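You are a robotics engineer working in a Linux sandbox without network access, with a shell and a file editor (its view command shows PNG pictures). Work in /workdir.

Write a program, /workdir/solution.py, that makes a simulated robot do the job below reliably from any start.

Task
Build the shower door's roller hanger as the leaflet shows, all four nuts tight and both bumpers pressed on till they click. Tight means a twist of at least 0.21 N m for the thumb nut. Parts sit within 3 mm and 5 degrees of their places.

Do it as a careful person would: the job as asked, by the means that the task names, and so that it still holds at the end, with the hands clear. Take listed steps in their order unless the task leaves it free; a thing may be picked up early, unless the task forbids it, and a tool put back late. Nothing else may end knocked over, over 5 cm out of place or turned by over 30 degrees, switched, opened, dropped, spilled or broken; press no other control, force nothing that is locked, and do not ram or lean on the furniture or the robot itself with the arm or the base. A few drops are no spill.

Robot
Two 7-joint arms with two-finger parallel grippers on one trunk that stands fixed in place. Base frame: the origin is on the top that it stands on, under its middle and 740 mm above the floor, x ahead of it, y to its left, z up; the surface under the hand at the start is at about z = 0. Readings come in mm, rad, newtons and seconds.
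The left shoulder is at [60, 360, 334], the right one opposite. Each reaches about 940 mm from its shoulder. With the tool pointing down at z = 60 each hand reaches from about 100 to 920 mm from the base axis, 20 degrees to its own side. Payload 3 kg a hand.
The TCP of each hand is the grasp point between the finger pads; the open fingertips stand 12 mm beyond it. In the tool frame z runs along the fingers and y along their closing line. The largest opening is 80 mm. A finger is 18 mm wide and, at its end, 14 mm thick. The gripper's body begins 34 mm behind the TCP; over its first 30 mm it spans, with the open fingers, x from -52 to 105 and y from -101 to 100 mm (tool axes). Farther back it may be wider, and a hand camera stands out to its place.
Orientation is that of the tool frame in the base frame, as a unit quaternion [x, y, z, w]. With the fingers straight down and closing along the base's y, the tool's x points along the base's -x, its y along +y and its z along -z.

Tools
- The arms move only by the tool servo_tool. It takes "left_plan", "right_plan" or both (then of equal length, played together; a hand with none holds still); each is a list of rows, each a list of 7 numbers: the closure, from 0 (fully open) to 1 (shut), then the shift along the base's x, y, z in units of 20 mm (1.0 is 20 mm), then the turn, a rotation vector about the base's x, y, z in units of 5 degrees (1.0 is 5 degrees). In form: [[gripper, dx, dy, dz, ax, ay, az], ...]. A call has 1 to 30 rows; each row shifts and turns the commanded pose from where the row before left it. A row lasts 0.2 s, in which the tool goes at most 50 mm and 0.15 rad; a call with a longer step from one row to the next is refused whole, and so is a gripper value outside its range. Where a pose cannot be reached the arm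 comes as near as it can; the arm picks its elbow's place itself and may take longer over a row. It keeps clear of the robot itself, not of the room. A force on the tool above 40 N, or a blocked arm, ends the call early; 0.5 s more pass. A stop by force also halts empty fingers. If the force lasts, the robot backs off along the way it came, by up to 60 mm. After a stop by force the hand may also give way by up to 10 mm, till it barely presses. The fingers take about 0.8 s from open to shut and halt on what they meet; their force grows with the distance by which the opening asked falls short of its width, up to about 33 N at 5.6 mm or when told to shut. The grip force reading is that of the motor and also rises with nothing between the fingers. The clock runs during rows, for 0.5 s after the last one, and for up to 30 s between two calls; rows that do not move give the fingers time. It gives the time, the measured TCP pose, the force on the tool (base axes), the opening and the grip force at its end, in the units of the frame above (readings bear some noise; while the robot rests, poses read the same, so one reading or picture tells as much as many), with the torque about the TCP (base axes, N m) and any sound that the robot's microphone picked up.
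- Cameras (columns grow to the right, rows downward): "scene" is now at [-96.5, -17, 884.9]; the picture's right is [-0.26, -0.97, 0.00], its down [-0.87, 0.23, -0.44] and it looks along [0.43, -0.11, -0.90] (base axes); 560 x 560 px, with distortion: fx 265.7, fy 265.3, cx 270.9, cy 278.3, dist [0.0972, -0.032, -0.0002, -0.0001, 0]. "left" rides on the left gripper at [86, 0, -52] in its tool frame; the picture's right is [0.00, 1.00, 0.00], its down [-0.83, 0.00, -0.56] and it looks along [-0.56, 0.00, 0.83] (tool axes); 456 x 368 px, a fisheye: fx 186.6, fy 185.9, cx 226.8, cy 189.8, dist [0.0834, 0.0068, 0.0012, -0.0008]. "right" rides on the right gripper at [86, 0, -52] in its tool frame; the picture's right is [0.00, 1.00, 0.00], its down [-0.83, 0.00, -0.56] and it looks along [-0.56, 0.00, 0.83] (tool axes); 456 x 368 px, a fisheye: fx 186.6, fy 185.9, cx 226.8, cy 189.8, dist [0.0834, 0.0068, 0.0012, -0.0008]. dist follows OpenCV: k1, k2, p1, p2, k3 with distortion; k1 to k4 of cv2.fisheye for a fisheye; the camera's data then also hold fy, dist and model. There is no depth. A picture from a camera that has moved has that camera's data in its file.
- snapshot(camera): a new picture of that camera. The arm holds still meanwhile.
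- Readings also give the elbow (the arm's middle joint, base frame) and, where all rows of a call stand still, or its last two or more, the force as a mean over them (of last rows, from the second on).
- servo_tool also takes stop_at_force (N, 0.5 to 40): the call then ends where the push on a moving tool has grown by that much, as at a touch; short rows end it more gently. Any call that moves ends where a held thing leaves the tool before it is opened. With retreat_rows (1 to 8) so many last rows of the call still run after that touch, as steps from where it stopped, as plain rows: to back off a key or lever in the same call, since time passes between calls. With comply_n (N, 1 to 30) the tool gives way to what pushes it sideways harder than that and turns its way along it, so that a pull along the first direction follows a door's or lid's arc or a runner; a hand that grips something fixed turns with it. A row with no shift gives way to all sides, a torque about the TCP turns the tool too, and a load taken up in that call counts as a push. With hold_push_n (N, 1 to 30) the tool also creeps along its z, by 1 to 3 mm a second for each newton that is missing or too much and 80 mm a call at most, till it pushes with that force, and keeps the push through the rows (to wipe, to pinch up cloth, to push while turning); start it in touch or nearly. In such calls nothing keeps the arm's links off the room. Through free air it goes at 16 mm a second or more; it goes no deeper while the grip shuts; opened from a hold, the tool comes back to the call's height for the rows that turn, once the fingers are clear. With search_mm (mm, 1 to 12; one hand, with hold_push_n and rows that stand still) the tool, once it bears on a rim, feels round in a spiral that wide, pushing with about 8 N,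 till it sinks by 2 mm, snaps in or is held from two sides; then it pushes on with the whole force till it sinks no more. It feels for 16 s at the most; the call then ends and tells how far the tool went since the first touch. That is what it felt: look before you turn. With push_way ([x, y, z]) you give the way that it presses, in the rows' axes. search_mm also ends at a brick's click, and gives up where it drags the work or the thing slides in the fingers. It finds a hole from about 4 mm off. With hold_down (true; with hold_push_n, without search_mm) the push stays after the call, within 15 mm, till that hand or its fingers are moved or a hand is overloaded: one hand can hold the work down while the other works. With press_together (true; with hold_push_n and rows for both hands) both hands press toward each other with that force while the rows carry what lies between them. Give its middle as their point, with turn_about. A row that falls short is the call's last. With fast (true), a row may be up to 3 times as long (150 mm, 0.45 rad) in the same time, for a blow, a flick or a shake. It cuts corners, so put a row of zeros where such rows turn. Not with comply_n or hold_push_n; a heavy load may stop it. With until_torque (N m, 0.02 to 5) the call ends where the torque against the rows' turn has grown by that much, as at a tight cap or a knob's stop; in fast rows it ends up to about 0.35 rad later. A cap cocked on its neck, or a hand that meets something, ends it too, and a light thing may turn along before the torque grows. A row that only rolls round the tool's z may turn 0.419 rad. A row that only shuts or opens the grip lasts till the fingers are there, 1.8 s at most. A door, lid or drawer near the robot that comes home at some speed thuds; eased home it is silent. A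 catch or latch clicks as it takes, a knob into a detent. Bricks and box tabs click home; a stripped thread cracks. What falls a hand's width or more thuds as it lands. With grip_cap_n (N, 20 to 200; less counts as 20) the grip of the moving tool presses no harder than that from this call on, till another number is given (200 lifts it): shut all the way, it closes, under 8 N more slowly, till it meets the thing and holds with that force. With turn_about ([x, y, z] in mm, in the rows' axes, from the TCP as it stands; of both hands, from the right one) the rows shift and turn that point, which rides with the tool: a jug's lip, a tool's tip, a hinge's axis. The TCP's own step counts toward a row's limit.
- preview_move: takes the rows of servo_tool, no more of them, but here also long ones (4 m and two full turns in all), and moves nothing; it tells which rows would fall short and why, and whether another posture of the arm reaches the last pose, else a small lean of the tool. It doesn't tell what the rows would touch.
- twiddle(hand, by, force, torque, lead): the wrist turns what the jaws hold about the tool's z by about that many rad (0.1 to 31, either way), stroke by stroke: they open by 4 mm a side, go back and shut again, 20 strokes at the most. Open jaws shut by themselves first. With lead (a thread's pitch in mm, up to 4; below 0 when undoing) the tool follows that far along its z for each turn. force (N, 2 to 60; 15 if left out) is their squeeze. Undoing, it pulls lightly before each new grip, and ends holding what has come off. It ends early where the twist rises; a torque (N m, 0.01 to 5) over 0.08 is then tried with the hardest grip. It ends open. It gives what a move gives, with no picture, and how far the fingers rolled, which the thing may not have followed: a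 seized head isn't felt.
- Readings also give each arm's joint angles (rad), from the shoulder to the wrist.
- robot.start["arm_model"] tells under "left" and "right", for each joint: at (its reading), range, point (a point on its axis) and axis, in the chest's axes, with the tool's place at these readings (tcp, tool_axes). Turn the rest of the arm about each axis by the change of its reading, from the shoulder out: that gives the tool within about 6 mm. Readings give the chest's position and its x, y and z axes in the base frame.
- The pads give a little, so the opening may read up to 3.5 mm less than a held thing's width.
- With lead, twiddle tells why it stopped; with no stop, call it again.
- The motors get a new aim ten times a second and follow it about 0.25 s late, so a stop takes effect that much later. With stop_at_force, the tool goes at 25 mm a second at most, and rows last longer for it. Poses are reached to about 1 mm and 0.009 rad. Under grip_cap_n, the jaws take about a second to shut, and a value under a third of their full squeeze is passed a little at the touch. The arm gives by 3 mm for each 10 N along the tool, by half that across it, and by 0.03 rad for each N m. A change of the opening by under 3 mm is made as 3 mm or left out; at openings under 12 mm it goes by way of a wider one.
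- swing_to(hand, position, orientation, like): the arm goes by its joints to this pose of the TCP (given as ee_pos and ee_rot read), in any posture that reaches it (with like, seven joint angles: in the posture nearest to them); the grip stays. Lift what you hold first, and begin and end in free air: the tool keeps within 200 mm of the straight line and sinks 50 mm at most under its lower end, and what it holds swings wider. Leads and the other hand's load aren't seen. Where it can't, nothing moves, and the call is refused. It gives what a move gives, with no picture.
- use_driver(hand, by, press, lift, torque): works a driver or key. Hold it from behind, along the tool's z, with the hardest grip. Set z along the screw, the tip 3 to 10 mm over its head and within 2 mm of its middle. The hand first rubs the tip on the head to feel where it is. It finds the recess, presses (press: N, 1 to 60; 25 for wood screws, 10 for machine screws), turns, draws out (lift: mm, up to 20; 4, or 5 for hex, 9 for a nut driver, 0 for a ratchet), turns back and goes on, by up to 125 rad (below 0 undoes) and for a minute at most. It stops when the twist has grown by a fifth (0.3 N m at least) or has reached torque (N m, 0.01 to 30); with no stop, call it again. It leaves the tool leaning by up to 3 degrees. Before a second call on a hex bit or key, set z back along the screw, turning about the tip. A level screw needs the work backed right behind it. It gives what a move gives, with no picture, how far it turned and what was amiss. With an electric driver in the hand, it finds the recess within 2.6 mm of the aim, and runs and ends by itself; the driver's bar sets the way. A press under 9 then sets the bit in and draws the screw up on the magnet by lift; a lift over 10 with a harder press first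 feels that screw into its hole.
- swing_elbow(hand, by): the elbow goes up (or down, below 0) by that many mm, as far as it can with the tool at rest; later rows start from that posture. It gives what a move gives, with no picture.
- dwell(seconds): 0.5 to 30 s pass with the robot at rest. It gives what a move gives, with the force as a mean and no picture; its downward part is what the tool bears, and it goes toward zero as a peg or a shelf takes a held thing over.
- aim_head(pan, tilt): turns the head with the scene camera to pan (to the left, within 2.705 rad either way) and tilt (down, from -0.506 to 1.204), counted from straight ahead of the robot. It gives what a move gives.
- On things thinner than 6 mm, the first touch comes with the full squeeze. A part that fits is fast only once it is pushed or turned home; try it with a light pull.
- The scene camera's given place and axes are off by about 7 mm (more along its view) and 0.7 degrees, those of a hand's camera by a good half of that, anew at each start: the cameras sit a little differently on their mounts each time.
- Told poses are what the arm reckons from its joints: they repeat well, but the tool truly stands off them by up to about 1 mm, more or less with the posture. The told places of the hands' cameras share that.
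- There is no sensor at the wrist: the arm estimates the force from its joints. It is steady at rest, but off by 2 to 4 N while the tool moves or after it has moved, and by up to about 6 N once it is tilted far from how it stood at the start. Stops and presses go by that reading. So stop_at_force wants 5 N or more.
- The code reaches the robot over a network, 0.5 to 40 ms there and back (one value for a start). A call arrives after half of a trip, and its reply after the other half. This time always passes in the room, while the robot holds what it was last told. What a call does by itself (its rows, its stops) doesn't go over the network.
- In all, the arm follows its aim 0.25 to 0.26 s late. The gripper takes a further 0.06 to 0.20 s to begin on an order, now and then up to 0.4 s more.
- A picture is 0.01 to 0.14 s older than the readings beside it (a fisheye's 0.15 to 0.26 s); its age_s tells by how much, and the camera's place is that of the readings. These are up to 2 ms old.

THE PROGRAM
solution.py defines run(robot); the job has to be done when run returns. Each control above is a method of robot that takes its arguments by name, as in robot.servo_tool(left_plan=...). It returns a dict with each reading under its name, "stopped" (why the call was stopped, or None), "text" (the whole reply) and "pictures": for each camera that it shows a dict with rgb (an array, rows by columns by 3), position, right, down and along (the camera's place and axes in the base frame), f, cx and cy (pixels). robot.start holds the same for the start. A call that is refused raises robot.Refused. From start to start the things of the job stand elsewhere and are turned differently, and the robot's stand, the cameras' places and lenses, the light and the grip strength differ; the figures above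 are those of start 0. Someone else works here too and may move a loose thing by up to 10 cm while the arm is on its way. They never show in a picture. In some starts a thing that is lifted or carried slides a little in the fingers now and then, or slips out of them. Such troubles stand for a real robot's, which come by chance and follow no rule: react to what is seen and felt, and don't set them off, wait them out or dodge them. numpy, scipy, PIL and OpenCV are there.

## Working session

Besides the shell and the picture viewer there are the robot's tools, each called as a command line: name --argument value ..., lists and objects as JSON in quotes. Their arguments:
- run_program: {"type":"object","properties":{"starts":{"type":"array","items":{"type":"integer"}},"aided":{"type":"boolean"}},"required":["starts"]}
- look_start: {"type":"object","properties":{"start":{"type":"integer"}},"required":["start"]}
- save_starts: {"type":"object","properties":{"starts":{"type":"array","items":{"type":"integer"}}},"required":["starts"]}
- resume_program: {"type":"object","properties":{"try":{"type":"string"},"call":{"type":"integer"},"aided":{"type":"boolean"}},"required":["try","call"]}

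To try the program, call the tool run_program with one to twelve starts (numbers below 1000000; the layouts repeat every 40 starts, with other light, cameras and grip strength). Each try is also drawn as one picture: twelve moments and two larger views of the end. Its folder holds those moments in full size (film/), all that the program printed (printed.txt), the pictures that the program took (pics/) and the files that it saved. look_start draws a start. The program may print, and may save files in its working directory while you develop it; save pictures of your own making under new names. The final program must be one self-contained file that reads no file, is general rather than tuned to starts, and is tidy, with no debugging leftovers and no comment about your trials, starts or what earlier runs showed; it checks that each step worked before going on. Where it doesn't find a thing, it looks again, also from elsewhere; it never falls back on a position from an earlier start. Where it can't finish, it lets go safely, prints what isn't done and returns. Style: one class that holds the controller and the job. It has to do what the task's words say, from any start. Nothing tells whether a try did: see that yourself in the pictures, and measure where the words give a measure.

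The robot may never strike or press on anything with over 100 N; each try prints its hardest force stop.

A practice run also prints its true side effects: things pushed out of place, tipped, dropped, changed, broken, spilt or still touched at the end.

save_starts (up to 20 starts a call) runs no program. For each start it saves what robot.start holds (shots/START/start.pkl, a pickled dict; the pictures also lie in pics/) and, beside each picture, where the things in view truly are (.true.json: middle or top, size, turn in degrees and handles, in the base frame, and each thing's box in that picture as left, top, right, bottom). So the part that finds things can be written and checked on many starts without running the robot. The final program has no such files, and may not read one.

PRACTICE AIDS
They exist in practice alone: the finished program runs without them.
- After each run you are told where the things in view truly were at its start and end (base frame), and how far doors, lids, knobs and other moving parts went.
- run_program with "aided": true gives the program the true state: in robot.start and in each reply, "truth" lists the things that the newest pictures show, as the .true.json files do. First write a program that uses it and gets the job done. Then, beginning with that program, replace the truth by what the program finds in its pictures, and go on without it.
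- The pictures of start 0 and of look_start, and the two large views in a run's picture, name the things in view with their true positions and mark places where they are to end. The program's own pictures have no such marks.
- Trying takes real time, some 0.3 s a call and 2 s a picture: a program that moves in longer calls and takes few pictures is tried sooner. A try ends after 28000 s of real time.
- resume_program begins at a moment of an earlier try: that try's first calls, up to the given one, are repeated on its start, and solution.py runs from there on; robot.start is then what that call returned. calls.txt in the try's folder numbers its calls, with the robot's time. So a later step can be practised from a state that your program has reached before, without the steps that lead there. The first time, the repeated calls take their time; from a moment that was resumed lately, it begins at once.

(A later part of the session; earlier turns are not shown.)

```bash
cd /workdir; cat src/e0_handle.py src/f0_job.py src/y0_run.py src/z_debug.py
```

```text
    # ------------------------------------------------------------------ taking and moving parts

    def carried(self):
        """The held part in the base frame."""
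        hand = self.held.hand
        return SimpleNamespace(kind=self.held.kind, place=self.pose(hand)[:3] + self.axes(hand) @ self.held.place,
                               axes=self.axes(hand) @ self.held.axes)

    def grip_poses(self, hand, thing, yaws, leans, back=0.0):
        """Poses that take the part between the pads; back: so much nearer to the fingertips."""
        kind = thing.kind
        flange = kind is BUSH and upright(thing)
        past_flange = 8 * thing.axes[:, 2] * (kind is BUSH and not standing(thing))
        poses = self.poses_at(hand, thing.place + past_flange, yaws, leans)
        bottom = thing.place[2] - half_height(kind, thing.axes)
        height = np.where(poses[:, 4] == 0, kind.grip, 0.6 * kind.height) if standing(thing) else kind.radius
        poses[:, 2] = bottom + np.maximum(height, lowest_tcp(poses[:, 4]) + 3.5 * flange - 1.1 * (kind.length > 0 and bottom > 10))
        return shifted(poses, back * np.sign(poses[:, 4:]) * np.c_[np.cos(poses[:, 3]), np.sin(poses[:, 3]), 0 * poses[:, 3]])

    def grips(self, hands, thing, leans, straits=False):
        """Ways to grip the part. In straits: more yaws, a narrower opening and grips with the very fingertips."""
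        round_top = standing(thing) and not thing.kind.length
        yaws = np.arange(0, 360, 7.5 if straits else 15) * DEG if round_top else yaw_of(thing) + np.array([0, TAU / 2])
        opening = (thing.kind.width if upright(thing) else 2 * thing.kind.radius) + (8 if straits else 16)
        options = []
        for hand in hands:
            for back in (0.0, 4.0, 8.0) if straits else (0.0,):
                poses = self.grip_poses(hand, thing, yaws, leans, back)
                extra = 0.2 * np.abs(poses[:, 3] - self.pose(hand)[3]) + 0.3 * back + self.lean_cost(thing, poses)
                options += self.options(hand, np.stack([backed(poses, LOOK_BACK), poses], 1), opening,
                                        self.obstacles(around=thing), extra, daring=8.0 * straits)
        return options

    @staticmethod
    def lean_cost(thing, poses):
        """Upright parts are best taken from above, others with a lean that leaves room to tip them over."""
        if upright(thing):
            return 2 * np.abs(poses[:, 4])
        toward_top = -tool_axes(poses)[:, 0:3, 1] @ np.cross(thing.axes[:, 2], UP)
        down, up = poses[:, 4] - LEAN_RANGE[0], LEAN_RANGE[1] - poses[:, 4]
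        room = np.where(toward_top > 0, down, up) if thing.kind.one_way and not standing(thing) else np.maximum(down, up)
        return np.where(room > 68 * DEG, 0, 20) + 3 * (TAU / 4 - room)

    def seat_options(self, hand, seat, held_place=None, held_axes=np.diag([-1.0, 1.0, -1.0])):
        """Ways to bring a part that is held like this over its seat and down."""
        kind, goal = seat.kind, self.seated(seat)
        held_place = np.array([0, 0, kind.grip - kind.height / 2]) if held_place is None else held_place
        yaws = yaw_of(goal) + np.array([0, TAU / 2]) if kind.length else np.arange(24) * 15 * DEG
        bore = held_axes[:, 2] * -np.sign(held_axes[2, 2])
        poses = self.poses_at(hand, goal.place, yaws, [np.arctan2(bore[0], -bore[2])])
        poses = shifted(poses, -tool_axes(poses) @ held_place)
        moves = np.stack([shifted(poses, UP * (TRAVEL_Z - poses[:, 2:3])), poses], 1)
        hides_end = np.maximum(np.sin(poses[:, 3] - self.plate[3]) * np.sign(seat.middle[1]) - 0.3, 0)
        return self.options(hand, moves, kind.width + 10, self.obstacles(around=goal),
                            5 * hides_end + 0.2 * np.abs(poses[:, 3] - self.pose(hand)[3]))

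    def hands_for(self, seat):
        """The hands that reach the seat; for a nut, with room to turn it."""
        room = {hand: len(self.seat_options(hand, seat)) for hand in HANDS}
        return [hand for hand in HANDS if room[hand] >= max(1, min(max(room.values()), 12 if seat.kind is NUT else 1))]

    def plans_to_take(self, things, hands):
        """Lists of grips, from the handiest on: straight from above by one of these hands, leaning, in straits."""
        leans = np.array([-32, -25, -12, 0, 15, 30, 42, 50]) * DEG
        for choice, leans, straits in ((hands, [0.0], False), (HANDS, leans, False), (HANDS, np.r_[leans, 55 * DEG], True)):
            yield [SimpleNamespace(**vars(option), thing=thing) for thing in things if upright(thing) or len(leans) > 1
                   for option in self.grips(choice, thing, leans, straits)]

    def find(self, kind):
        """The loose parts of this kind; searches the table if none is known."""
        for height in (230, 290, 190):
            centre = self.plate[:3] if self.last_seen is None else self.last_seen
            for hand in sorted(HANDS, key=self.parked):
                self.survey(hand, centre, lambda: self.loose(kind), height)
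            if self.loose(kind):
                return self.loose(kind)
            self.astray.add(kind.name)
        raise Mishap(f"no {kind.name} is to be seen")

    def pick(self, kind, hands):
        """Grips a part of this kind, after a close look at it, and lifts it."""
        for _ in range(6):
            things = self.find(kind)
            option = next(filter(None, map(self.approach, self.plans_to_take(things, hands))), None)
            if option is None:
                raise Mishap(f"no {kind.name} can be reached")
            hand, old = option.hand, option.thing
            self.last_seen = old.place
            self.things = [thing for thing in self.things if thing is not old]
            self.update_map(self.look(hand))
            thing = min(self.loose(kind), key=lambda thing: np.linalg.norm(thing.place - old.place), default=None)
            if thing is None or np.linalg.norm(thing.place - old.place) > 8 or upright(thing) != upright(old):
                continue
            thing.axes, thing.sure_of_ends = self.surer_ends(thing, old)
            turn = 0.0 if standing(thing) and not kind.length else wrap(yaw_of(thing) - yaw_of(old), TAU / 2)
            if abs(turn) > 0.25 or kind.one_way and thing.axes[:, 2] @ old.axes[:, 2] < 0:
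                continue
            return self.seize(hand, thing, option.stops[1] + np.r_[thing.place - old.place, turn, 0])
        raise Mishap(f"the {kind.name} is not where it was seen")

    def settle(self, hand, goal):
        """Brings the tool to the goal as closely as the arm can."""
        for _ in range(3):
            error = self.pose(hand) - goal
            if np.linalg.norm(error[:2]) < 0.3 and abs(error[2]) < 0.6 and np.abs(error[3:]).max() < 0.006:
                break
            self.move(hand, goal, still=1)

    def seize(self, hand, thing, pose):
        kind = thing.kind
        self.move(hand, backed(pose, 28), step=20)
        self.settle(hand, backed(pose, 28))
        self.glide(hand, pose, step=4, stop_at_force=8)
        if np.linalg.norm(self.pose(hand)[:3] - pose[:3]) > 3:
            raise Mishap(f"the fingers do not get down round the {kind.name}")
        self.grip(hand, 0)
        self.things = [other for other in self.things if other is not thing]
        if not -4 < self.opening(hand) - kind.width < (8 if kind is BUSH and not upright(thing) else 2):
            self.astray.add(kind.name)
            raise Mishap(f"the fingers did not close on the {kind.name}")
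        place = (thing.place - self.pose(hand)[:3]) @ self.axes(hand) * [1, 0, 1]
        bore = thing.axes[:, 2] @ self.axes(hand) * [1, 0, 1]
        axes = Rotation.from_rotvec([0, np.arctan2(bore[0], bore[2]), 0]).as_matrix()
        self.held = SimpleNamespace(kind=kind, hand=hand, place=place, axes=axes, width=self.opening(hand))
        self.check_hold(self.look(hand), "gripped")
        self.move(hand, shifted(self.pose(hand), 14 * UP), raised(shifted(pose, 14 * UP), TRAVEL_Z), step=20)

    def check_hold(self, view, when):
        """Measures how the part sits between the fingers, in case it has slid."""
        return True

    def free_spots(self, hand):
        """Bare places on the table with room round them, the handiest first."""
        spots = np.array(list(self.bare_spots))
        room = np.minimum.reduce([prism_distance(spots, self.obstacles()).min(1) - self.held.kind.length / 2,
                                  prism_distance(spots, self.robot_prisms()[0]).min(1) - 70, self.room_distance(spots) - 50])
        reach = np.max([np.linalg.norm(spots[:, :2] - self.shoulder(either)[:2], axis=1) for either in HANDS], 0)
        costs = np.maximum(90 - room, 0) + np.maximum(reach - 560, 0) / 3 + np.linalg.norm(spots - self.pose(hand)[:3], axis=1) / 20
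        return spots[room > 30][np.argsort(costs[room > 30])]

    def resting_options(self, spot):
        """Ways to set the held part down here: upright if the wrist can tip it so far, else on its side or other end."""
        held, options = self.held, []
        level = np.arctan2(held.axes[0, 2], -held.axes[2, 2])
        for quarter in range(4):
            rank = quarter % 2 if not held.kind.one_way else (0, 1, 2, 1)[quarter]
            ideal = wrap(level + quarter * TAU / 4)
            leans = np.unique(np.clip(ideal + np.array([-10, 0, 10]) * DEG, *LEAN_RANGE))
            leans = leans[np.abs(leans - ideal) < (8 if held.kind.length else 23) * DEG]
            if len(leans) and not (rank and held.kind.length):
                poses = self.poses_at(held.hand, spot, np.arange(12) * 30 * DEG, leans)
                axes = tool_axes(poses)
                poses = shifted(poses, UP * half_height(held.kind, axes @ held.axes)[:, None] - axes @ held.place)
                poses[:, 2] = np.maximum(poses[:, 2], lowest_tcp(poses[:, 4]))
                extra = 30 * rank + 8 * np.abs(poses[:, 4] - ideal) + 0.2 * np.abs(poses[:, 3] - self.pose(held.hand)[3])
                options += self.options(held.hand, np.stack([shifted(poses, 45 * UP), poses], 1), held.width + 16,
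                                        self.obstacles(), extra)
        return options

    def set_down(self):
        """Puts the held part on a free spot where it is easy to take again."""
        hand, kind = self.held.hand, self.held.kind
        for _ in range(4):
            options = [SimpleNamespace(**{**vars(option), "cost": option.cost + 0.2 * rank}, spot=spot)
                       for rank, spot in enumerate(self.free_spots(hand)[:8]) for option in self.resting_options(spot)]
            option = self.approach(options)
            if option is None:
                break
            view = self.look(hand)
            self.check_hold(view, "relay")
            view.blockers = np.vstack([view.blockers, spheres_of(self.carried())])
            self.update_map(view)
            if prism_distance(option.spot, self.obstacles()).min() < 25 + kind.length / 2:
                continue
            self.move(hand, shifted(option.stops[1], 14 * UP), step=20)
            self.glide(hand, option.stops[1], step=3, stop_at_force=6)
            thing = self.carried()
            self.release(16)
            self.move(hand, backed(self.pose(hand), LOOK_BACK), step=15)
            self.astray.add(kind.name)
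            self.last_seen = thing.place
            self.update_map(self.look(hand))
            return
        raise Mishap(f"there is no free spot for the {kind.name}")

    def release(self, wider):
        held, self.held = self.held, None
        self.grip(held.hand, held.width + wider)

    def take(self, seat):
        """Gets a part for this seat into a hand, upright; first sets it down elsewhere, or tips it over, if need be."""
        hands = self.hands_for(seat)
        if not hands:
            raise Mishap(f"no hand reaches the seat of the {seat.name}")
        for _ in range(6):
            if not self.held:
                self.pick(seat.kind, hands)
            bore = self.held.axes[2, 2]
            if self.held.hand in hands and (-bore if seat.kind.one_way else abs(bore)) > np.cos(3 * DEG):
                return
            self.set_down()
        raise Mishap(f"the {seat.kind.name} cannot be taken upright")

    # ------------------------------------------------------------------ the job

    def over_seat(self, seat, pose):
        """The pose, corrected so that the held part is just where it is to sit."""
        goal = self.seated(seat)
        pose = np.array(pose)
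        if seat.kind.length:
            pose[3] += wrap(yaw_of(goal) - pose[3], TAU / 2)
        pose[:3] = goal.place - tool_axes(pose) @ self.held.place
        return pose

    def hover(self, seat):
        """Brings the held part over its seat and measures both; returns the pose in which the part will sit."""
        hand = self.held.hand
        for _ in range(3):
            options = self.seat_options(hand, seat, self.held.place, self.held.axes)
            option = self.approach(options)
            if option is None:
                raise Mishap(f"the {hand} hand does not reach the seat of the {seat.name}")
            view = self.look(hand)
            self.check_hold(view, "hover")
            if not self.measure_plate(view):
                self.find_plate_again(hand)
                continue
            pose = self.over_seat(seat, option.stops[1])
            if np.linalg.norm(pose[:2] - option.stops[1][:2]) < 8:
                return pose
        raise Mishap("the hanger plate is not where it was seen")

    def lower(self, seat, pose):
        """Lowers the held part over its stud, feeling round a little if it lands on the stud's end."""
        hand = self.held.hand
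        on_end = seat.stud_top - (seat.middle[2] - seat.kind.height / 2)
        along, across = heading(pose[3]), heading(pose[3] + TAU / 4)
        for a, b in ((0, 0), (1.2, 0), (-1.2, 0), (0, 1.2), (0, -1.2), (2.4, 0), (-2.4, 0)):
            aim = shifted(pose, a * along + b * across)
            self.move(hand, shifted(aim, UP * (on_end + 4)), step=15)
            self.settle(hand, shifted(aim, UP * (on_end + 4)))
            self.glide(hand, shifted(aim, -1.5 * UP), step=3, stop_at_force=6)
            above = self.pose(hand)[2] - pose[2]
            self.note("lower", seat.name, a, b, above, on_end)
            if above < {"nut": on_end - 2, "bumper": on_end - 2}.get(seat.kind.name, 2.5):
                return aim
        raise Mishap(f"the {seat.name} does not go on")

    def press_home(self, seat, pose):
        hand = self.held.hand
        for force in (25, 36):
            reply = self.glide(hand, shifted(pose, -12 * UP), step=1.5, stop_at_force=force)
            self.note("press", force, self.pose(hand)[2] - pose[2], reply["text"])
            if "click" in reply["text"]:
                return
        raise Mishap(f"the {seat.name} did not click")

    def turning_range(self, hand, pose, seat):
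        """The widest span of yaws, round this pose's, through which the hand can turn over the seat."""
        steps = np.arange(-26, 27)
        poses = np.tile(pose, (len(steps), 1))
        poses[:, 3] += 0.2 * steps
        gaps = self.clearance(hand, poses, NUT.width + 8, self.obstacles(around=self.seated(seat)))
        blocked = steps[(gaps.slack < 0.12) | (gaps.robot < 6) | (gaps.room < 10) | (gaps.things < 1)]
        low, high = blocked[blocked < 0].max(initial=-27) + 1, blocked[blocked > 0].min(initial=27) - 1
        return pose[3] + 0.2 * low, pose[3] + 0.2 * high

    def roll(self, hand, pose, step, **options):
        """Turns the tool about its own axis to this pose; returns how far it turned and whether it was stopped."""
        start = self.pose(hand)
        count = max(1, int(np.ceil(abs(pose[3] - start[3]) / step)))
        reply = self.play(hand, self.rows_through(hand, np.linspace(start, pose, count + 1)[1:]), **options)
        return abs(self.pose(hand)[3] - start[3]), bool(reply["stopped"])

    def screw_down(self, seat, pose):
        """Turns the nut clockwise stroke by stroke, following its thread, till it resists more than is asked."""
        hand, width = self.held.hand, self.held.width
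        low, high = self.turning_range(hand, pose, seat)
        start, turn = self.pose(hand)[2], 0.0
        needed = (start - pose[2]) / PITCH * TAU

        def at(yaw, turn):
            return np.r_[pose[:2], max(start - turn * PITCH / TAU, pose[2]), yaw, pose[4]]

        while turn < needed + 25:
            stroke = self.pose(hand)[3] - low - 0.25
            went, stopped = self.roll(hand, at(low + 0.25, turn + stroke), 0.4, until_torque=TIGHT) if stroke > 0.1 else (0, False)
            turn += went
            self.note("stroke", went, stopped, turn, needed, self.pose(hand)[:3] - pose[:3], self.reading[hand + "_wrist_force"])
            if stopped or turn > needed + 3:
                went, stopped = self.roll(hand, at(self.pose(hand)[3] - 0.24, turn), 0.04, until_torque=TIGHT)
                turn += went
                self.note("try", went, stopped, self.reading[hand + "_ft_torque"])
            held = self.held
            self.release(8)
            if stopped and turn > needed - 12 and self.is_tight(hand, at(high, turn)):
                return
            self.roll(hand, at(high, turn), 0.41)
            self.grip(hand, 0)
            self.held = held
        raise Mishap(f"the {seat.name} does not tighten")

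    def is_tight(self, hand, pose):
        """Takes a fresh grip and tries the nut with the twist asked for: a tight one does not give."""
        self.roll(hand, np.r_[pose[:3], min(pose[3], self.pose(hand)[3] + 0.8), pose[4]], 0.41)
        self.grip(hand, 0)
        went, stopped = self.roll(hand, self.pose(hand) - [0, 0, 0, 0.32, 0], 0.04, until_torque=TIGHT)
        self.note("tight?", went, stopped, self.reading[hand + "_ft_torque"])
        self.grip(hand, NUT.width + 7)
        return stopped and went < 0.15

    def sits(self, seat, view):
        """Whether the view shows the part in its seat."""
        self.measure_plate(view)
        goal = self.seated(seat)
        thing = home_in(view, seat.kind, goal.place, goal.axes, LEVEL, 6)
        self.note("sits", seat.name, thing.score, thing.place - goal.place, tinted(colours_at(view, skin(thing)), seat.kind).mean())
        return True

    def mount(self, seat):
        self.take(seat)
        hand = self.held.hand
        pose = self.lower(seat, self.hover(seat))
        if seat.kind is NUT:
            self.screw_down(seat, pose)
        else:
            if seat.kind is BUMPER:
                self.press_home(seat, pose)
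            self.release(10)
        self.move(hand, shifted(self.pose(hand), UP * (TRAVEL_Z - self.pose(hand)[2])), step=20)
        if not self.sits(seat, self.look(hand)):
            raise Mishap(f"the {seat.name} is not in its seat")

    def recover(self):
        """After a mishap: lets go of what is not held fast and lifts the hands clear."""
        for hand in HANDS:
            if not (self.held and self.held.hand == hand) and self.opening(hand) < 60:
                self.grip(hand, self.opening(hand) + 12)
            if self.pose(hand)[2] < TRAVEL_Z:
                self.glide(hand, shifted(self.pose(hand), 20 * UP), raised(shifted(self.pose(hand), 20 * UP), TRAVEL_Z), step=20)
        if self.last_seen is not None and not self.held:
            view = self.look_from(min(HANDS, key=self.parked), np.r_[self.last_seen[:2], 220])
            if view:
                self.update_map(view)

    def persist(self, step, *arguments):
        for attempts_left in range(5, -1, -1):
            try:
                return step(*arguments)
            except (Mishap, self.robot.Refused) as mishap:
                print(f"Trouble: {mishap}.")
                self.recover()
                if not attempts_left or self.knocks > 4:
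                    raise

    def build(self):
        try:
            self.get_bearings()
            self.choose_park_poses()
            for hand in HANDS:
                self.persist(self.calibrate, hand)
                self.persist(self.survey, hand, self.plate[:3], self.all_found, 260, True)
            self.note_stands()
            for seat in SEATS:
                self.persist(self.mount, seat)
                self.done.append(seat)
        except (Mishap, self.robot.Refused):
            print("Not done: " + ", ".join(seat.name for seat in SEATS[len(self.done):]) + ".")
        else:
            print("The roller hanger is built.")
        for hand in HANDS:
            self.park(hand)

    def note(self, *words):
        pass


def run(robot):
    HangerBuilder(robot).build()


import pickle,time,traceback,sys
np.set_printoptions(suppress=True,linewidth=200,precision=2)
NAMES={'axle bush':'bush','door roller':'roller','thick washer':'washer','thumb nut':'nut','pane sleeve':'sleeve','end bumper':'bumper','gasket strip':'gasket','clamp bar':'clamp bar'}
class Spy:
    def __init__(s,robot,log): s.r=robot; s.start=robot.start; s.Refused=robot.Refused; s.log=log; s.n=0; s.prev=0; s.last=None
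    def __getattr__(s,name):
        def f(**k):
            s.n+=1
            try: r=getattr(s.r,name)(**k)
            except s.Refused as e: s.log('REFUSED',name,str(e)[:200]); raise
            if name=='preview_move':
                s.prev+=1
                if 'fall short' in r['text']: s.log('  preview',list(k)[0][:5],r['text'][:170].replace('\n',' '))
            elif name=='snapshot': s.last=r
            else:
                if name=='swing_to': s.log('swing',k['hand'])
                if r.get('stopped') and not('until_torque' in k or 'stop_at_force' in k and 'as was asked' in r['stopped']): s.log('STOPPED',name,r['stopped'][:200],'t',r['t'],r['left_ee_pos'],r['right_ee_pos'])
                if r.get('sound') or 'sound' in r['text']: s.log('SOUND',[l for l in r['text'].split('\n') if 'sound' in l])
            return r
        return f
class Debug(HangerBuilder):
    def __init__(s,robot):
        s.f=open('log.txt','w'); s.k=0; super().__init__(Spy(robot,s.note))
    def note(s,*w):
        print('%.0f #%d'%(s.reading['t'],s.robot.n),*[round(float(x),2) if isinstance(x,(float,np.floating)) else x for x in w],file=s.f,flush=True)
    def look(s,c):
        v=super().look(c); r=s.robot.last; s.k+=1; who=sys._getframe(1).f_code.co_name; v.k=s.k; v.truth=r.get('truth') or []
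        flat=lambda t:None if t is None else {k:(x.name if k=='kind' else x) for k,x in vars(t).items()}
        pickle.dump(dict(pictures={c:r['pictures'][c]},truth=v.truth,reading={k:x for k,x in s.reading.items() if k.startswith(c) or k=='t'},err=s.camera_error[c],table=v.table,plate=s.plate,leaflet=s.leaflet,held=flat(s.held),done=len(s.done),who=who,astray=set(s.astray),things=[flat(t) for t in s.things]),open('v%03d_%s.pkl'%(s.k,who),'wb'))
        if s.held and v.truth:
            C=s.carried(); T=[t for t in v.truth if NAMES.get(t['name'])==C.kind.name]
            if T: t=min(T,key=lambda t:np.linalg.norm(t['centre']-C.place)); s.note('  v%d'%s.k,who,'in hand: truth-belief (tool)',(t['centre']-C.place)@s.axes(c),'tilt',t['tilt'])
        return v
    def update_map(s,v):
        t0=time.process_time(); super().update_map(v)
        s.note('  v%d map'%v.k,v.place.round(),' '.join('%s%d'%(k.name[:3],len(s.loose(k))) for k in KINDS),'cpu',time.process_time()-t0)
    def calibrate(s,h): super().calibrate(h); s.note('cal',h,s.camera_error[h],s.plate)
    def seize(s,h,t,p):
        s.note('seize',h,t.kind.name,t.place,'axis',t.axes[:,2],'score',t.score,'yaw/lean',p[3:]/DEG); super().seize(h,t,p); s.note('  lifted; width',s.held.width,s.held.place)
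    def set_down(s): s.note('set_down'); super().set_down()
    def mount(s,seat):
        s.note('=====',seat.name)
        try: super().mount(seat)
        except Mishap as e: s.note('MISHAP',e); raise
def run(robot):
    b=Debug(robot)
    try: b.build()
    except Exception: traceback.print_exc(); b.note(traceback.format_exc())
    print('t',b.reading['t'],'calls',b.robot.n,'previews',b.robot.prev,'looks',b.k,'cpu',round(time.process_time()))
```

```bash
cd /workdir; ls runs | tail -20; ls runs/016_start2 | head -100 | tr '\n' ' '; echo; cat runs/016_start2/log.txt | cut -c1-220 | tail -90
```

```text
013_start56
013_start58
013_start59
013_start62
013_start66
013_start68
013_start78
014_start1
014_start10
014_start2
014_start6
014_start7
014_start8
015_start0
015_start1
015_start2
016_start0
016_start2
016_start3
016_start7
calls.txt film film.png log.txt pics printed.txt solution.py v001_calibrate.pkl v002_calibrate.pkl v003_calibrate.pkl v004_look_from.pkl v005_look_from.pkl v006_look_from.pkl v007_look_from.pkl v008_look_from.pkl v009_calibrate.pkl v010_calibrate.pkl v011_calibrate.pkl v012_look_from.pkl v013_look_from.pkl v014_look_from.pkl v015_look_from.pkl v016_look_from.pkl v017_pick.pkl v018_seize.pkl v019_set_down.pkl v020_set_down.pkl v021_pick.pkl v022_seize.pkl v023_look_from.pkl v024_pick.pkl v025_pick.pkl v026_seize.pkl v027_hover.pkl v028_mount.pkl v029_pick.pkl v030_seize.pkl v031_set_down.pkl v032_set_down.pkl v033_pick.pkl v034_seize.pkl v035_look_from.pkl v036_pick.pkl v037_seize.pkl v038_set_down.pkl v039_set_down.pkl v040_look_from.pkl v041_pick.pkl v042_look_from.pkl v043_pick.pkl v044_look_from.pkl v045_pick.pkl v046_look_from.pkl v047_pick.pkl v048_look_from.pkl v049_pick.pkl v050_look_from.pkl v051_pick.pkl v052_look_from.pkl v053_pick.pkl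 v054_look_from.pkl v055_pick.pkl v056_look_from.pkl v057_pick.pkl v058_look_from.pkl v059_pick.pkl v060_look_from.pkl v061_pick.pkl v062_look_from.pkl v063_pick.pkl v064_look_from.pkl v065_pick.pkl v066_look_from.pkl v067_pick.pkl v068_look_from.pkl v069_pick.pkl v070_look_from.pkl v071_pick.pkl v072_look_from.pkl v073_pick.pkl v074_look_from.pkl v075_pick.pkl v076_look_from.pkl v077_pick.pkl v078_look_from.pkl v079_pick.pkl v080_look_from.pkl v081_pick.pkl v082_look_from.pkl v083_pick.pkl v084_pick.pkl v085_look_from.pkl v086_pick.pkl v087_look_from.pkl v088_pick.pkl v089_look_from.pkl v090_pick.pkl v091_look_from.pkl v092_pick.pkl v093_look_from.pkl 
224 #157   lifted; width 14.3 [-6.6 -0.   5.2]
224 #157 set_down
234 #162   v31 set_down in hand: truth-belief (tool) [ 0.05 -0.53  0.54] tilt 0
234 #162   v31 map [191. -25. 158.] gas1 cla1 rol1 was2 bus0 sle2 nut5 bum2 cpu 0.35
240 #168   v32 map [208. -54. 142.] gas1 cla1 rol1 was2 bus1 sle2 nut5 bum2 cpu 0.62
244 #172   v33 map [177.  39. 113.] gas1 cla1 rol1 was2 bus1 sle2 nut5 bum2 cpu 0.41
244 #172 seize left bush [201.22 -40.26  10.  ] axis [0. 0. 1.] score 0.52 yaw/lean [-75.   0.]
252 #180   v34 seize in hand: truth-belief (tool) [ 1.28 -0.29 -0.  ] tilt 0
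252 #181 STOPPED servo_tool stopped in row 4 (left hand): the held thing left the tool; the commanded pose is now the measured one t 253.3 [201.3, -40.6, 88.7] [59.9, -839.6, 299.9]
253 #181 MISHAP the bush slipped out of the fingers
258 #187   v35 map [200. -42. 215.] gas1 cla1 rol1 was2 bus1 sle2 nut5 bum2 cpu 0.92
258 #187 ===== right bush (axle stud)
267 #191 swing left
285 #196   v36 map [225. -28. 149.] gas1 cla1 rol1 was2 bus1 sle2 nut5 bum2 cpu 0.85
285 #196 seize right bush [231.16 -25.46   9.25] axis [-0.89 -0.46  0.  ] score 0.39 yaw/lean [207.36  42.  ]
291 #201   v37 seize in hand: truth-belief (tool) [-0.79  0.56 -0.37] tilt 102
292 #202   lifted; width 20.7 [1.1  0.   9.82]
292 #202 set_down
298 #206   v38 set_down in hand: truth-belief (tool) [-0.29  0.35 -1.13] tilt 174
298 #206   v38 map [349. 241.  65.] gas1 cla1 rol1 was2 bus0 sle2 nut5 bum2 cpu 0.18
304 #212   v39 map [373. 241.  57.] gas1 cla1 rol1 was2 bus0 sle2 nut5 bum2 cpu 0.22
308 #216   v40 map [240. 241. 233.] gas1 cla1 rol2 was2 bus1 sle2 nut4 bum2 cpu 1.02
313 #220   v41 map [358. 269.  68.] gas1 cla1 rol2 was2 bus0 sle2 nut4 bum2 cpu 0.23
318 #224   v42 map [241. 241. 234.] gas1 cla1 rol2 was2 bus1 sle2 nut4 bum2 cpu 0.8
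323 #228   v43 map [357. 270.  68.] gas1 cla1 rol2 was2 bus0 sle2 nut4 bum2 cpu 0.18
327 #232   v44 map [241. 243. 234.] gas1 cla1 rol2 was2 bus1 sle2 nut4 bum2 cpu 0.88
332 #236   v45 map [358. 269.  69.] gas1 cla1 rol2 was2 bus0 sle2 nut4 bum2 cpu 0.19
336 #240   v46 map [241. 241. 234.] gas1 cla1 rol2 was2 bus1 sle2 nut4 bum2 cpu 0.9
341 #244   v47 map [357. 269.  67.] gas1 cla1 rol2 was2 bus0 sle2 nut4 bum2 cpu 0.18
345 #248   v48 map [241. 242. 233.] gas1 cla1 rol2 was2 bus1 sle2 nut4 bum2 cpu 0.9
350 #252   v49 map [358. 269.  69.] gas1 cla1 rol2 was2 bus0 sle2 nut4 bum2 cpu 0.2
354 #256   v50 map [240. 242. 234.] gas1 cla1 rol2 was2 bus1 sle2 nut4 bum2 cpu 0.91
360 #260   v51 map [358. 269.  68.] gas1 cla1 rol2 was2 bus0 sle2 nut4 bum2 cpu 0.19
360 #260 MISHAP the bush is not where it was seen
366 #266   v52 map [240. 239. 223.] gas1 cla1 rol2 was2 bus1 sle2 nut4 bum2 cpu 0.92
366 #266 ===== right bush (axle stud)
371 #270   v53 map [359. 269.  68.] gas1 cla1 rol2 was2 bus0 sle2 nut4 bum2 cpu 0.24
375 #274   v54 map [241. 241. 234.] gas1 cla1 rol2 was2 bus1 sle2 nut4 bum2 cpu 1.02
380 #278   v55 map [357. 269.  67.] gas1 cla1 rol2 was2 bus0 sle2 nut4 bum2 cpu 0.21
384 #282   v56 map [241. 242. 234.] gas1 cla1 rol2 was2 bus1 sle2 nut4 bum2 cpu 1.06
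390 #286   v57 map [358. 269.  68.] gas1 cla1 rol2 was2 bus0 sle2 nut4 bum2 cpu 0.2
394 #290   v58 map [240. 241. 234.] gas1 cla1 rol2 was2 bus1 sle2 nut4 bum2 cpu 0.99
399 #294   v59 map [358. 269.  68.] gas1 cla1 rol2 was2 bus0 sle2 nut4 bum2 cpu 0.21
403 #298   v60 map [240. 241. 233.] gas1 cla1 rol2 was2 bus1 sle2 nut4 bum2 cpu 1.06
409 #302   v61 map [357. 269.  68.] gas1 cla1 rol2 was2 bus0 sle2 nut4 bum2 cpu 0.24
413 #306   v62 map [241. 241. 234.] gas1 cla1 rol2 was2 bus1 sle2 nut4 bum2 cpu 0.97
418 #310   v63 map [358. 269.  68.] gas1 cla1 rol2 was2 bus0 sle2 nut4 bum2 cpu 0.24
418 #310 MISHAP the bush is not where it was seen
424 #316   v64 map [240. 238. 222.] gas1 cla1 rol2 was2 bus1 sle2 nut4 bum2 cpu 0.97
424 #316 ===== right bush (axle stud)
429 #320   v65 map [357. 269.  69.] gas1 cla1 rol2 was2 bus0 sle2 nut4 bum2 cpu 0.24
433 #324   v66 map [240. 242. 233.] gas1 cla1 rol2 was2 bus1 sle2 nut4 bum2 cpu 0.83
438 #328   v67 map [358. 270.  70.] gas1 cla1 rol2 was2 bus0 sle2 nut4 bum2 cpu 0.18
442 #332   v68 map [240. 242. 233.] gas1 cla1 rol2 was2 bus1 sle2 nut4 bum2 cpu 0.65
448 #336   v69 map [357. 269.  68.] gas1 cla1 rol2 was2 bus0 sle2 nut4 bum2 cpu 0.26
452 #340   v70 map [241. 242. 233.] gas1 cla1 rol2 was2 bus1 sle2 nut4 bum2 cpu 1.19
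458 #344   v71 map [357. 269.  68.] gas1 cla1 rol2 was2 bus0 sle2 nut4 bum2 cpu 0.24
462 #348   v72 map [241. 241. 233.] gas1 cla1 rol2 was2 bus1 sle2 nut4 bum2 cpu 0.85
467 #352   v73 map [357. 268.  68.] gas1 cla1 rol2 was2 bus0 sle2 nut4 bum2 cpu 0.2
471 #356   v74 map [240. 242. 234.] gas1 cla1 rol2 was2 bus1 sle2 nut4 bum2 cpu 0.96
476 #360   v75 map [358. 269.  68.] gas1 cla1 rol2 was2 bus0 sle2 nut4 bum2 cpu 0.19
476 #360 MISHAP the bush is not where it was seen
482 #366   v76 map [239. 240. 223.] gas1 cla1 rol2 was2 bus1 sle2 nut4 bum2 cpu 0.77
482 #366 ===== right bush (axle stud)
487 #370   v77 map [358. 269.  69.] gas1 cla1 rol2 was2 bus0 sle2 nut4 bum2 cpu 0.22
492 #374   v78 map [240. 242. 233.] gas1 cla1 rol2 was2 bus1 sle2 nut4 bum2 cpu 1.0
497 #378   v79 map [357. 269.  68.] gas1 cla1 rol2 was2 bus0 sle2 nut4 bum2 cpu 0.19
501 #382   v80 map [241. 241. 233.] gas1 cla1 rol2 was2 bus1 sle2 nut4 bum2 cpu 0.72
506 #386   v81 map [357. 269.  68.] gas1 cla1 rol2 was2 bus0 sle2 nut4 bum2 cpu 0.16
510 #390   v82 map [240. 241. 233.] gas1 cla1 rol2 was2 bus2 sle2 nut4 bum2 cpu 0.85
515 #394   v83 map [357. 270.  68.] gas1 cla1 rol2 was2 bus1 sle2 nut4 bum2 cpu 0.2
519 #398   v84 map [452.  66.  76.] gas1 cla1 rol2 was2 bus0 sle2 nut4 bum2 cpu 0.2
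523 #402   v85 map [322. 161. 233.] gas1 cla1 rol2 was2 bus1 sle2 nut4 bum2 cpu 1.21
529 #406   v86 map [357. 206.  68.] gas1 cla1 rol2 was2 bus0 sle2 nut4 bum2 cpu 0.13
529 #406 MISHAP the bush is not where it was seen
535 #412   v87 map [240. 239. 223.] gas1 cla1 rol2 was2 bus1 sle2 nut4 bum2 cpu 0.67
535 #412 ===== right bush (axle stud)
540 #416   v88 map [358. 270.  68.] gas1 cla1 rol2 was2 bus0 sle2 nut4 bum2 cpu 0.19
544 #420   v89 map [240. 242. 233.] gas1 cla1 rol2 was2 bus1 sle2 nut4 bum2 cpu 0.91
549 #424   v90 map [357. 269.  69.] gas1 cla1 rol2 was2 bus0 sle2 nut4 bum2 cpu 0.24
554 #428   v91 map [241. 241. 233.] gas1 cla1 rol2 was2 bus1 sle2 nut4 bum2 cpu 1.2
559 #432   v92 map [359. 270.  68.] gas1 cla1 rol2 was2 bus0 sle2 nut4 bum2 cpu 0.22
563 #436   v93 map [241. 241. 233.] gas1 cla1 rol2 was2 bus1 sle2 nut4 bum2 cpu 1.0
568 #440   v94 map [358. 269.  68.] gas1 cla1 rol2 was2 bus0 sle2 nut4 bum2 cpu 0.2
572 #444   v95 map [241. 241. 235.] gas1 cla1 rol2 was2 bus1 sle2 nut4 bum2 cpu 0.87
578 #448   v96 map [358. 269.  68.] gas1 cla1 rol2 was2 bus0 sle2 nut4 bum2 cpu 0.2
582 #452   v97 map [241. 242. 234.] gas1 cla1 rol2 was2 bus1 sle2 nut4 bum2 cpu 0.8
588 #456   v98 map [357. 269.  68.] gas1 cla1 rol2 was2 bus0 sle2 nut4 bum2 cpu 0.23
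588 #456 MISHAP the bush is not where it was seen
594 #462   v99 map [240. 239. 222.] gas1 cla1 rol2 was2 bus1 sle2 nut4 bum2 cpu 1.13
```

```bash
cd /workdir; cat runs/016_start3/log.txt | cut -c1-220 | head -120; cat tmp/data.py; cat tmp/ed.py
```

```text
0 #2 STOPPED servo_tool stopped in row 5 (right hand): the force on the tool passed its limit at 46 N (the readings are from after the stop); the commanded pose is now the measured one t 2.2 [523.8, 304.9, 300.9] [595.7,
17 #12 cal left [-1.1   2.21  5.48 -0.11  0.26  0.19  0.17] [280.49 100.13  -0.    -0.  ]
22 #16   v3 map [320. 157. 256.] gas1 cla0 rol1 was1 bus2 sle1 nut3 bum1 cpu 1.23
27 #20   v4 map [ 83.  77. 256.] gas1 cla0 rol1 was1 bus2 sle1 nut3 bum2 cpu 1.12
33 #24   v5 map [323. 480. 256.] gas1 cla0 rol2 was2 bus2 sle2 nut3 bum2 cpu 1.16
40 #28   v6 map [561. 404. 256.] gas1 cla0 rol2 was2 bus2 sle2 nut3 bum2 cpu 0.96
46 #32   v7 map [  1. 564. 256.] gas1 cla0 rol2 was2 bus2 sle2 nut3 bum2 cpu 0.91
52 #35 swing left
72 #39   v8 map [323.   2. 256.] gas1 cla1 rol2 was2 bus2 sle2 nut3 bum2 cpu 1.19
100 #54 cal right [ 3.57  1.3   6.32 -0.99 -0.02 -0.26 -0.1 ] [280.63  99.59   0.    -0.01]
105 #58   v12 map [236. -79. 254.] gas1 cla1 rol2 was2 bus2 sle2 nut4 bum2 cpu 1.26
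105 #58 ===== left bush (axle stud)
110 #62   v13 map [400. 194. 113.] gas1 cla1 rol2 was2 bus2 sle2 nut4 bum2 cpu 0.46
110 #62 seize right bush [382.87 273.6   10.  ] axis [0. 0. 1.] score 0.46 yaw/lean [105.   0.]
118 #70   v14 seize in hand: truth-belief (tool) [-0.35 -0.13  0.  ] tilt 1
119 #71   lifted; width 14.0 [ 0.65  0.   10.4 ]
123 #75   v15 hover in hand: truth-belief (tool) [-0.11  0.1  -0.1 ] tilt 1
130 #80 lower left bush (axle stud) 0 0 -0.44 36.0
134 #84 sits left bush (axle stud) 0.47 [ 0.18 -0.22  0.  ] 0.75
134 #84 ===== right bush (axle stud)
137 #88   v17 map [228.  75. 113.] gas1 cla1 rol2 was2 bus1 sle2 nut4 bum2 cpu 0.4
137 #88 seize right bush [170.61 135.68  10.  ] axis [0. 0. 1.] score 0.5 yaw/lean [135.   0.]
142 #93   v18 seize in hand: truth-belief (tool) [-0.66  0.58  0.  ] tilt 0
143 #94   lifted; width 14.2 [0.39 0.   9.7 ]
147 #98   v19 hover in hand: truth-belief (tool) [-0.88 -0.24 -0.1 ] tilt 0
154 #103 lower right bush (axle stud) 0 0 -0.04 36.0
158 #107 sits right bush (axle stud) 0.42 [0.1  0.16 0.  ] 0.62
158 #107 ===== left roller (axle stud)
166 #111 swing right
176 #115   v21 map [319. 492. 108.] gas1 cla1 rol2 was2 bus0 sle2 nut4 bum2 cpu 0.28
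176 #115 seize left roller [317.49 573.86   8.  ] axis [0. 0. 1.] score 0.58 yaw/lean [90.  0.]
184 #123   v22 seize in hand: truth-belief (tool) [0.86 0.4  0.  ] tilt 0
184 #124 STOPPED servo_tool stopped in row 5 (left hand): the held thing left the tool; the commanded pose is now the measured one t 185.3 [317.4, 574.1, 89.2] [60.2, -839.6, 299.8]
185 #124 MISHAP the roller slipped out of the fingers
191 #131   v23 map [318. 577. 216.] gas1 cla1 rol2 was2 bus0 sle2 nut4 bum2 cpu 0.88
191 #131 ===== left roller (axle stud)
195 #135   v24 map [295. 497. 109.] gas1 cla1 rol2 was2 bus0 sle2 nut4 bum2 cpu 0.53
195 #135 seize left roller [314.53 575.85   8.  ] axis [0. 0. 1.] score 0.62 yaw/lean [75.  0.]
203 #143   v25 seize in hand: truth-belief (tool) [ 0.96 -0.08  0.  ] tilt 0
205 #144   lifted; width 49.0 [ 0.05 -0.    6.4 ]
210 #148   v26 hover in hand: truth-belief (tool) [ 1.28 -0.08 -0.1 ] tilt 0
215 #150 lower left roller (axle stud) 0 0 -0.32 33.0
219 #154 sits left roller (axle stud) 0.5 [0.24 0.55 0.  ] 1.0
219 #154 ===== right roller (axle stud)
238 #161   v28 map [158. 162.  68.] gas1 cla1 rol0 was2 bus0 sle2 nut4 bum2 cpu 0.19
246 #165   v29 map [ 81.  84. 224.] gas1 cla1 rol1 was2 bus0 sle2 nut4 bum2 cpu 0.91
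256 #170   v30 map [136. 179.  65.] gas1 cla1 rol0 was2 bus0 sle2 nut4 bum2 cpu 0.17
264 #175   v31 map [ 79.  84. 225.] gas1 cla1 rol1 was2 bus0 sle2 nut4 bum2 cpu 0.89
274 #180   v32 map [136. 180.  65.] gas1 cla1 rol0 was2 bus0 sle2 nut4 bum2 cpu 0.17
282 #185   v33 map [ 79.  84. 225.] gas1 cla1 rol1 was2 bus0 sle2 nut4 bum2 cpu 1.07
292 #190   v34 map [136. 179.  64.] gas1 cla1 rol0 was2 bus0 sle2 nut4 bum2 cpu 0.18
300 #195   v35 map [ 79.  84. 225.] gas1 cla1 rol1 was2 bus0 sle2 nut4 bum2 cpu 0.98
310 #200   v36 map [136. 180.  66.] gas1 cla1 rol0 was2 bus0 sle2 nut4 bum2 cpu 0.17
319 #205   v37 map [ 79.  85. 224.] gas1 cla1 rol1 was2 bus0 sle2 nut4 bum2 cpu 0.95
327 #209   v38 map [158. 161.  65.] gas1 cla1 rol0 was2 bus0 sle2 nut4 bum2 cpu 0.18
327 #209 MISHAP the roller is not where it was seen
337 #215   v39 map [ 75.  88. 215.] gas1 cla1 rol1 was2 bus0 sle2 nut4 bum2 cpu 0.79
337 #215 ===== right roller (axle stud)
345 #219   v40 map [159. 162.  65.] gas1 cla1 rol0 was2 bus0 sle2 nut4 bum2 cpu 0.19
353 #223   v41 map [ 80.  83. 225.] gas1 cla1 rol1 was2 bus0 sle2 nut4 bum2 cpu 0.92
362 #228   v42 map [135. 181.  64.] gas1 cla1 rol0 was2 bus0 sle2 nut4 bum2 cpu 0.16
371 #233   v43 map [ 81.  83. 225.] gas1 cla1 rol1 was2 bus0 sle2 nut4 bum2 cpu 0.98
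380 #237   v44 map [157. 162.  65.] gas1 cla1 rol0 was2 bus0 sle2 nut4 bum2 cpu 0.17
387 #241   v45 map [ 81.  82. 225.] gas1 cla1 rol1 was2 bus0 sle2 nut4 bum2 cpu 1.17
397 #246   v46 map [136. 180.  64.] gas1 cla1 rol0 was2 bus0 sle2 nut4 bum2 cpu 0.18
406 #251   v47 map [ 79.  83. 225.] gas1 cla1 rol1 was2 bus0 sle2 nut4 bum2 cpu 1.02
416 #256   v48 map [136. 182.  65.] gas1 cla1 rol0 was2 bus0 sle2 nut4 bum2 cpu 0.16
424 #261   v49 map [ 78.  84. 225.] gas1 cla1 rol1 was2 bus0 sle2 nut4 bum2 cpu 0.89
433 #265   v50 map [157. 162.  65.] gas1 cla1 rol0 was2 bus0 sle2 nut4 bum2 cpu 0.2
433 #265 MISHAP the roller is not where it was seen
441 #270   v51 map [ 74.  88. 214.] gas1 cla1 rol1 was2 bus0 sle2 nut4 bum2 cpu 1.05
441 #270 ===== right roller (axle stud)
450 #274   v52 map [158. 163.  66.] gas1 cla1 rol0 was2 bus0 sle2 nut4 bum2 cpu 0.21
457 #278   v53 map [ 81.  84. 225.] gas1 cla1 rol1 was2 bus0 sle2 nut4 bum2 cpu 0.91
466 #282   v54 map [158. 162.  64.] gas1 cla1 rol0 was2 bus0 sle2 nut4 bum2 cpu 0.18
473 #286   v55 map [ 80.  83. 225.] gas1 cla1 rol1 was2 bus0 sle2 nut4 bum2 cpu 0.76
482 #290   v56 map [158. 163.  65.] gas1 cla1 rol0 was2 bus0 sle2 nut4 bum2 cpu 0.21
489 #294   v57 map [ 79.  84. 224.] gas1 cla1 rol1 was2 bus0 sle2 nut4 bum2 cpu 1.06
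499 #299   v58 map [134. 181.  65.] gas1 cla1 rol0 was2 bus0 sle2 nut4 bum2 cpu 0.17
508 #304   v59 map [ 80.  83. 224.] gas1 cla1 rol1 was2 bus0 sle2 nut4 bum2 cpu 0.91
518 #309   v60 map [135. 181.  66.] gas1 cla1 rol0 was2 bus0 sle2 nut4 bum2 cpu 0.15
526 #314   v61 map [ 80.  83. 225.] gas1 cla1 rol1 was2 bus0 sle2 nut4 bum2 cpu 0.92
536 #319   v62 map [135. 181.  65.] gas1 cla1 rol0 was2 bus0 sle2 nut4 bum2 cpu 0.15
536 #319 MISHAP the roller is not where it was seen
544 #324   v63 map [ 75.  88. 215.] gas1 cla1 rol1 was2 bus0 sle2 nut4 bum2 cpu 0.7
544 #324 ===== right roller (axle stud)
552 #328   v64 map [157. 163.  65.] gas1 cla1 rol0 was2 bus0 sle2 nut4 bum2 cpu 0.15
560 #332   v65 map [ 80.  83. 224.] gas1 cla1 rol1 was2 bus0 sle2 nut4 bum2 cpu 0.84
568 #336   v66 map [158. 163.  65.] gas1 cla1 rol0 was2 bus0 sle2 nut4 bum2 cpu 0.19
576 #340   v67 map [ 80.  83. 224.] gas1 cla1 rol1 was2 bus0 sle2 nut4 bum2 cpu 0.7
584 #344   v68 map [157. 162.  65.] gas1 cla1 rol0 was2 bus0 sle2 nut4 bum2 cpu 0.15
592 #348   v69 map [ 79.  86. 224.] gas1 cla1 rol1 was2 bus0 sle2 nut4 bum2 cpu 0.85
600 #352   v70 map [158. 161.  65.] gas1 cla1 rol0 was2 bus0 sle2 nut4 bum2 cpu 0.22
608 #356   v71 map [ 79.  85. 225.] gas1 cla1 rol1 was2 bus0 sle2 nut4 bum2 cpu 0.93
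618 #361   v72 map [135. 180.  66.] gas1 cla1 rol0 was2 bus0 sle2 nut4 bum2 cpu 0.16
626 #366   v73 map [ 79.  85. 225.] gas1 cla1 rol1 was2 bus0 sle2 nut4 bum2 cpu 1.01
635 #370   v74 map [158. 161.  66.] gas1 cla1 rol0 was2 bus0 sle2 nut4 bum2 cpu 0.15
635 #370 MISHAP the roller is not where it was seen
644 #375   v75 map [ 74.  88. 214.] gas1 cla1 rol1 was2 bus0 sle2 nut4 bum2 cpu 0.93
644 #375 ===== right roller (axle stud)
652 #379   v76 map [159. 162.  66.] gas1 cla1 rol0 was2 bus0 sle2 nut4 bum2 cpu 0.51
660 #383   v77 map [ 80.  85. 224.] gas1 cla1 rol1 was2 bus0 sle2 nut4 bum2 cpu 0.88
669 #387   v78 map [159. 161.  65.] gas1 cla1 rol0 was2 bus0 sle2 nut4 bum2 cpu 0.17
676 #391   v79 map [ 80.  85. 225.] gas1 cla1 rol1 was2 bus0 sle2 nut4 bum2 cpu 1.13
685 #395   v80 map [159. 161.  65.] gas1 cla1 rol0 was2 bus0 sle2 nut4 bum2 cpu 0.18
693 #399   v81 map [ 81.  85. 224.] gas1 cla1 rol1 was2 bus0 sle2 nut4 bum2 cpu 1.03
702 #403   v82 map [157. 162.  65.] gas1 cla1 rol0 was2 bus0 sle2 nut4 bum2 cpu 0.18
709 #407   v83 map [ 80.  86. 225.] gas1 cla1 rol1 was2 bus0 sle2 nut4 bum2 cpu 0.94
719 #412   v84 map [134. 180.  65.] gas1 cla1 rol0 was2 bus0 sle2 nut4 bum2 cpu 0.17
727 #417   v85 map [ 80.  85. 224.] gas1 cla1 rol1 was2 bus0 sle2 nut4 bum2 cpu 1.07
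737 #422   v86 map [136. 180.  66.] gas1 cla1 rol0 was2 bus0 sle2 nut4 bum2 cpu 0.19
737 #422 MISHAP the roller is not where it was seen
746 #427   v87 map [ 72.  87. 214.] gas1 cla1 rol1 was2 bus0 sle2 nut4 bum2 cpu 0.93
746 #427 ===== right roller (axle stud)
755 #432   v88 map [135. 180.  65.] gas1 cla1 rol0 was2 bus0 sle2 nut4 bum2 cpu 0.15
764 #437   v89 map [ 81.  84. 224.] gas1 cla1 rol1 was2 bus0 sle2 nut4 bum2 cpu 1.01
772 #441   v90 map [158. 161.  66.] gas1 cla1 rol0 was2 bus0 sle2 nut4 bum2 cpu 0.18
780 #445   v91 map [ 78.  83. 224.] gas1 cla1 rol1 was2 bus0 sle2 nut4 bum2 cpu 1.01
790 #450   v92 map [136. 181.  66.] gas1 cla1 rol0 was2 bus0 sle2 nut4 bum2 cpu 0.21
798 #455   v93 map [ 81.  85. 224.] gas1 cla1 rol1 was2 bus0 sle2 nut4 bum2 cpu 0.93
import sys,pickle,glob,os,time; sys.path.insert(0,'/workdir/tmp')
os.system('cd /workdir; cat src/[a-y]*.py > tmp/mod.py')
from mod import *
np.set_printoptions(suppress=True,linewidth=170,precision=2)
RUNS=[r for r in sorted(glob.glob('/workdir/runs/01[23]_*')) if not r.endswith('62')]
def load(f):
    d=pickle.load(open(f,'rb')); (c,p),=d['pictures'].items(); r=d['reading']; B=np.zeros((0,4))
    if c!='scene':
        S=hand_spheres(r[c+'_gripper_width'])[:-6]; R=Rotation.from_quat(r[c+'_ee_rot']).as_matrix(); B=np.c_[r[c+'_ee_pos']+S[:,:3]@R.T,S[:,3]+2]
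    v=make_view(p,B); v.cam=c; v.truth=d.get('truth'); v.target=d.get('target'); v.rgb=p['rgb']; v.reading=r; return v
import json
def truth_of(run):
    n=int(run.split('start')[-1])%40; T={}
    for c in('scene','left','right'):
        for t in json.load(open(f'/workdir/shots/{n}/pics/000_{c}.true.json'))['things']: T[(t['name'],*t['centre'])]=t
    for f in glob.glob(run+'/*_[sc]?.pkl')+[run+'/scene.pkl']:
        for t in pickle.load(open(f,'rb'))['truth']:
            if not any(k[0]==t['name'] and np.hypot(k[1]-t['centre'][0],k[2]-t['centre'][1])<8 for k in T): T[(t['name'],*t['centre'])]=t
    return list(T.values())
import glob
def rep(old,new,count=1):
    fs=[f for f in sorted(glob.glob('/workdir/src/*.py')) if old in open(f).read()]
    assert len(fs)==1,(len(fs),old[:80]); s=open(fs[0]).read(); assert count==0 or s.count(old)==count,(s.count(old),old[:80])
    open(fs[0],'w').write(s.replace(old,new))
def func(name,new):
    """replace a whole def (method or function), with its decorator"""
    import re
    hit=[]
    for f in sorted(glob.glob('/workdir/src/[a-y]*.py')):
        s=open(f).read(); m=re.search(r'^(( *)@staticmethod\n)?( *)def '+name+r'\(',s,re.M)
        if m: hit.append((f,s,m))
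    assert len(hit)==1,(name,len(hit)); f,s,m=hit[0]; ind=len(m.group(3))
    lines=s[m.end():].split('\n'); n=1
    while n<len(lines) and (not lines[n].strip() or len(lines[n])-len(lines[n].lstrip())>ind): n+=1
    while not lines[n-1].strip(): n-=1
    rest='\n'.join(lines[n:])
    open(f,'w').write(s[:m.start()]+(new.strip('\n')+'\n'+rest if new.strip() else rest.lstrip('\n')))
```

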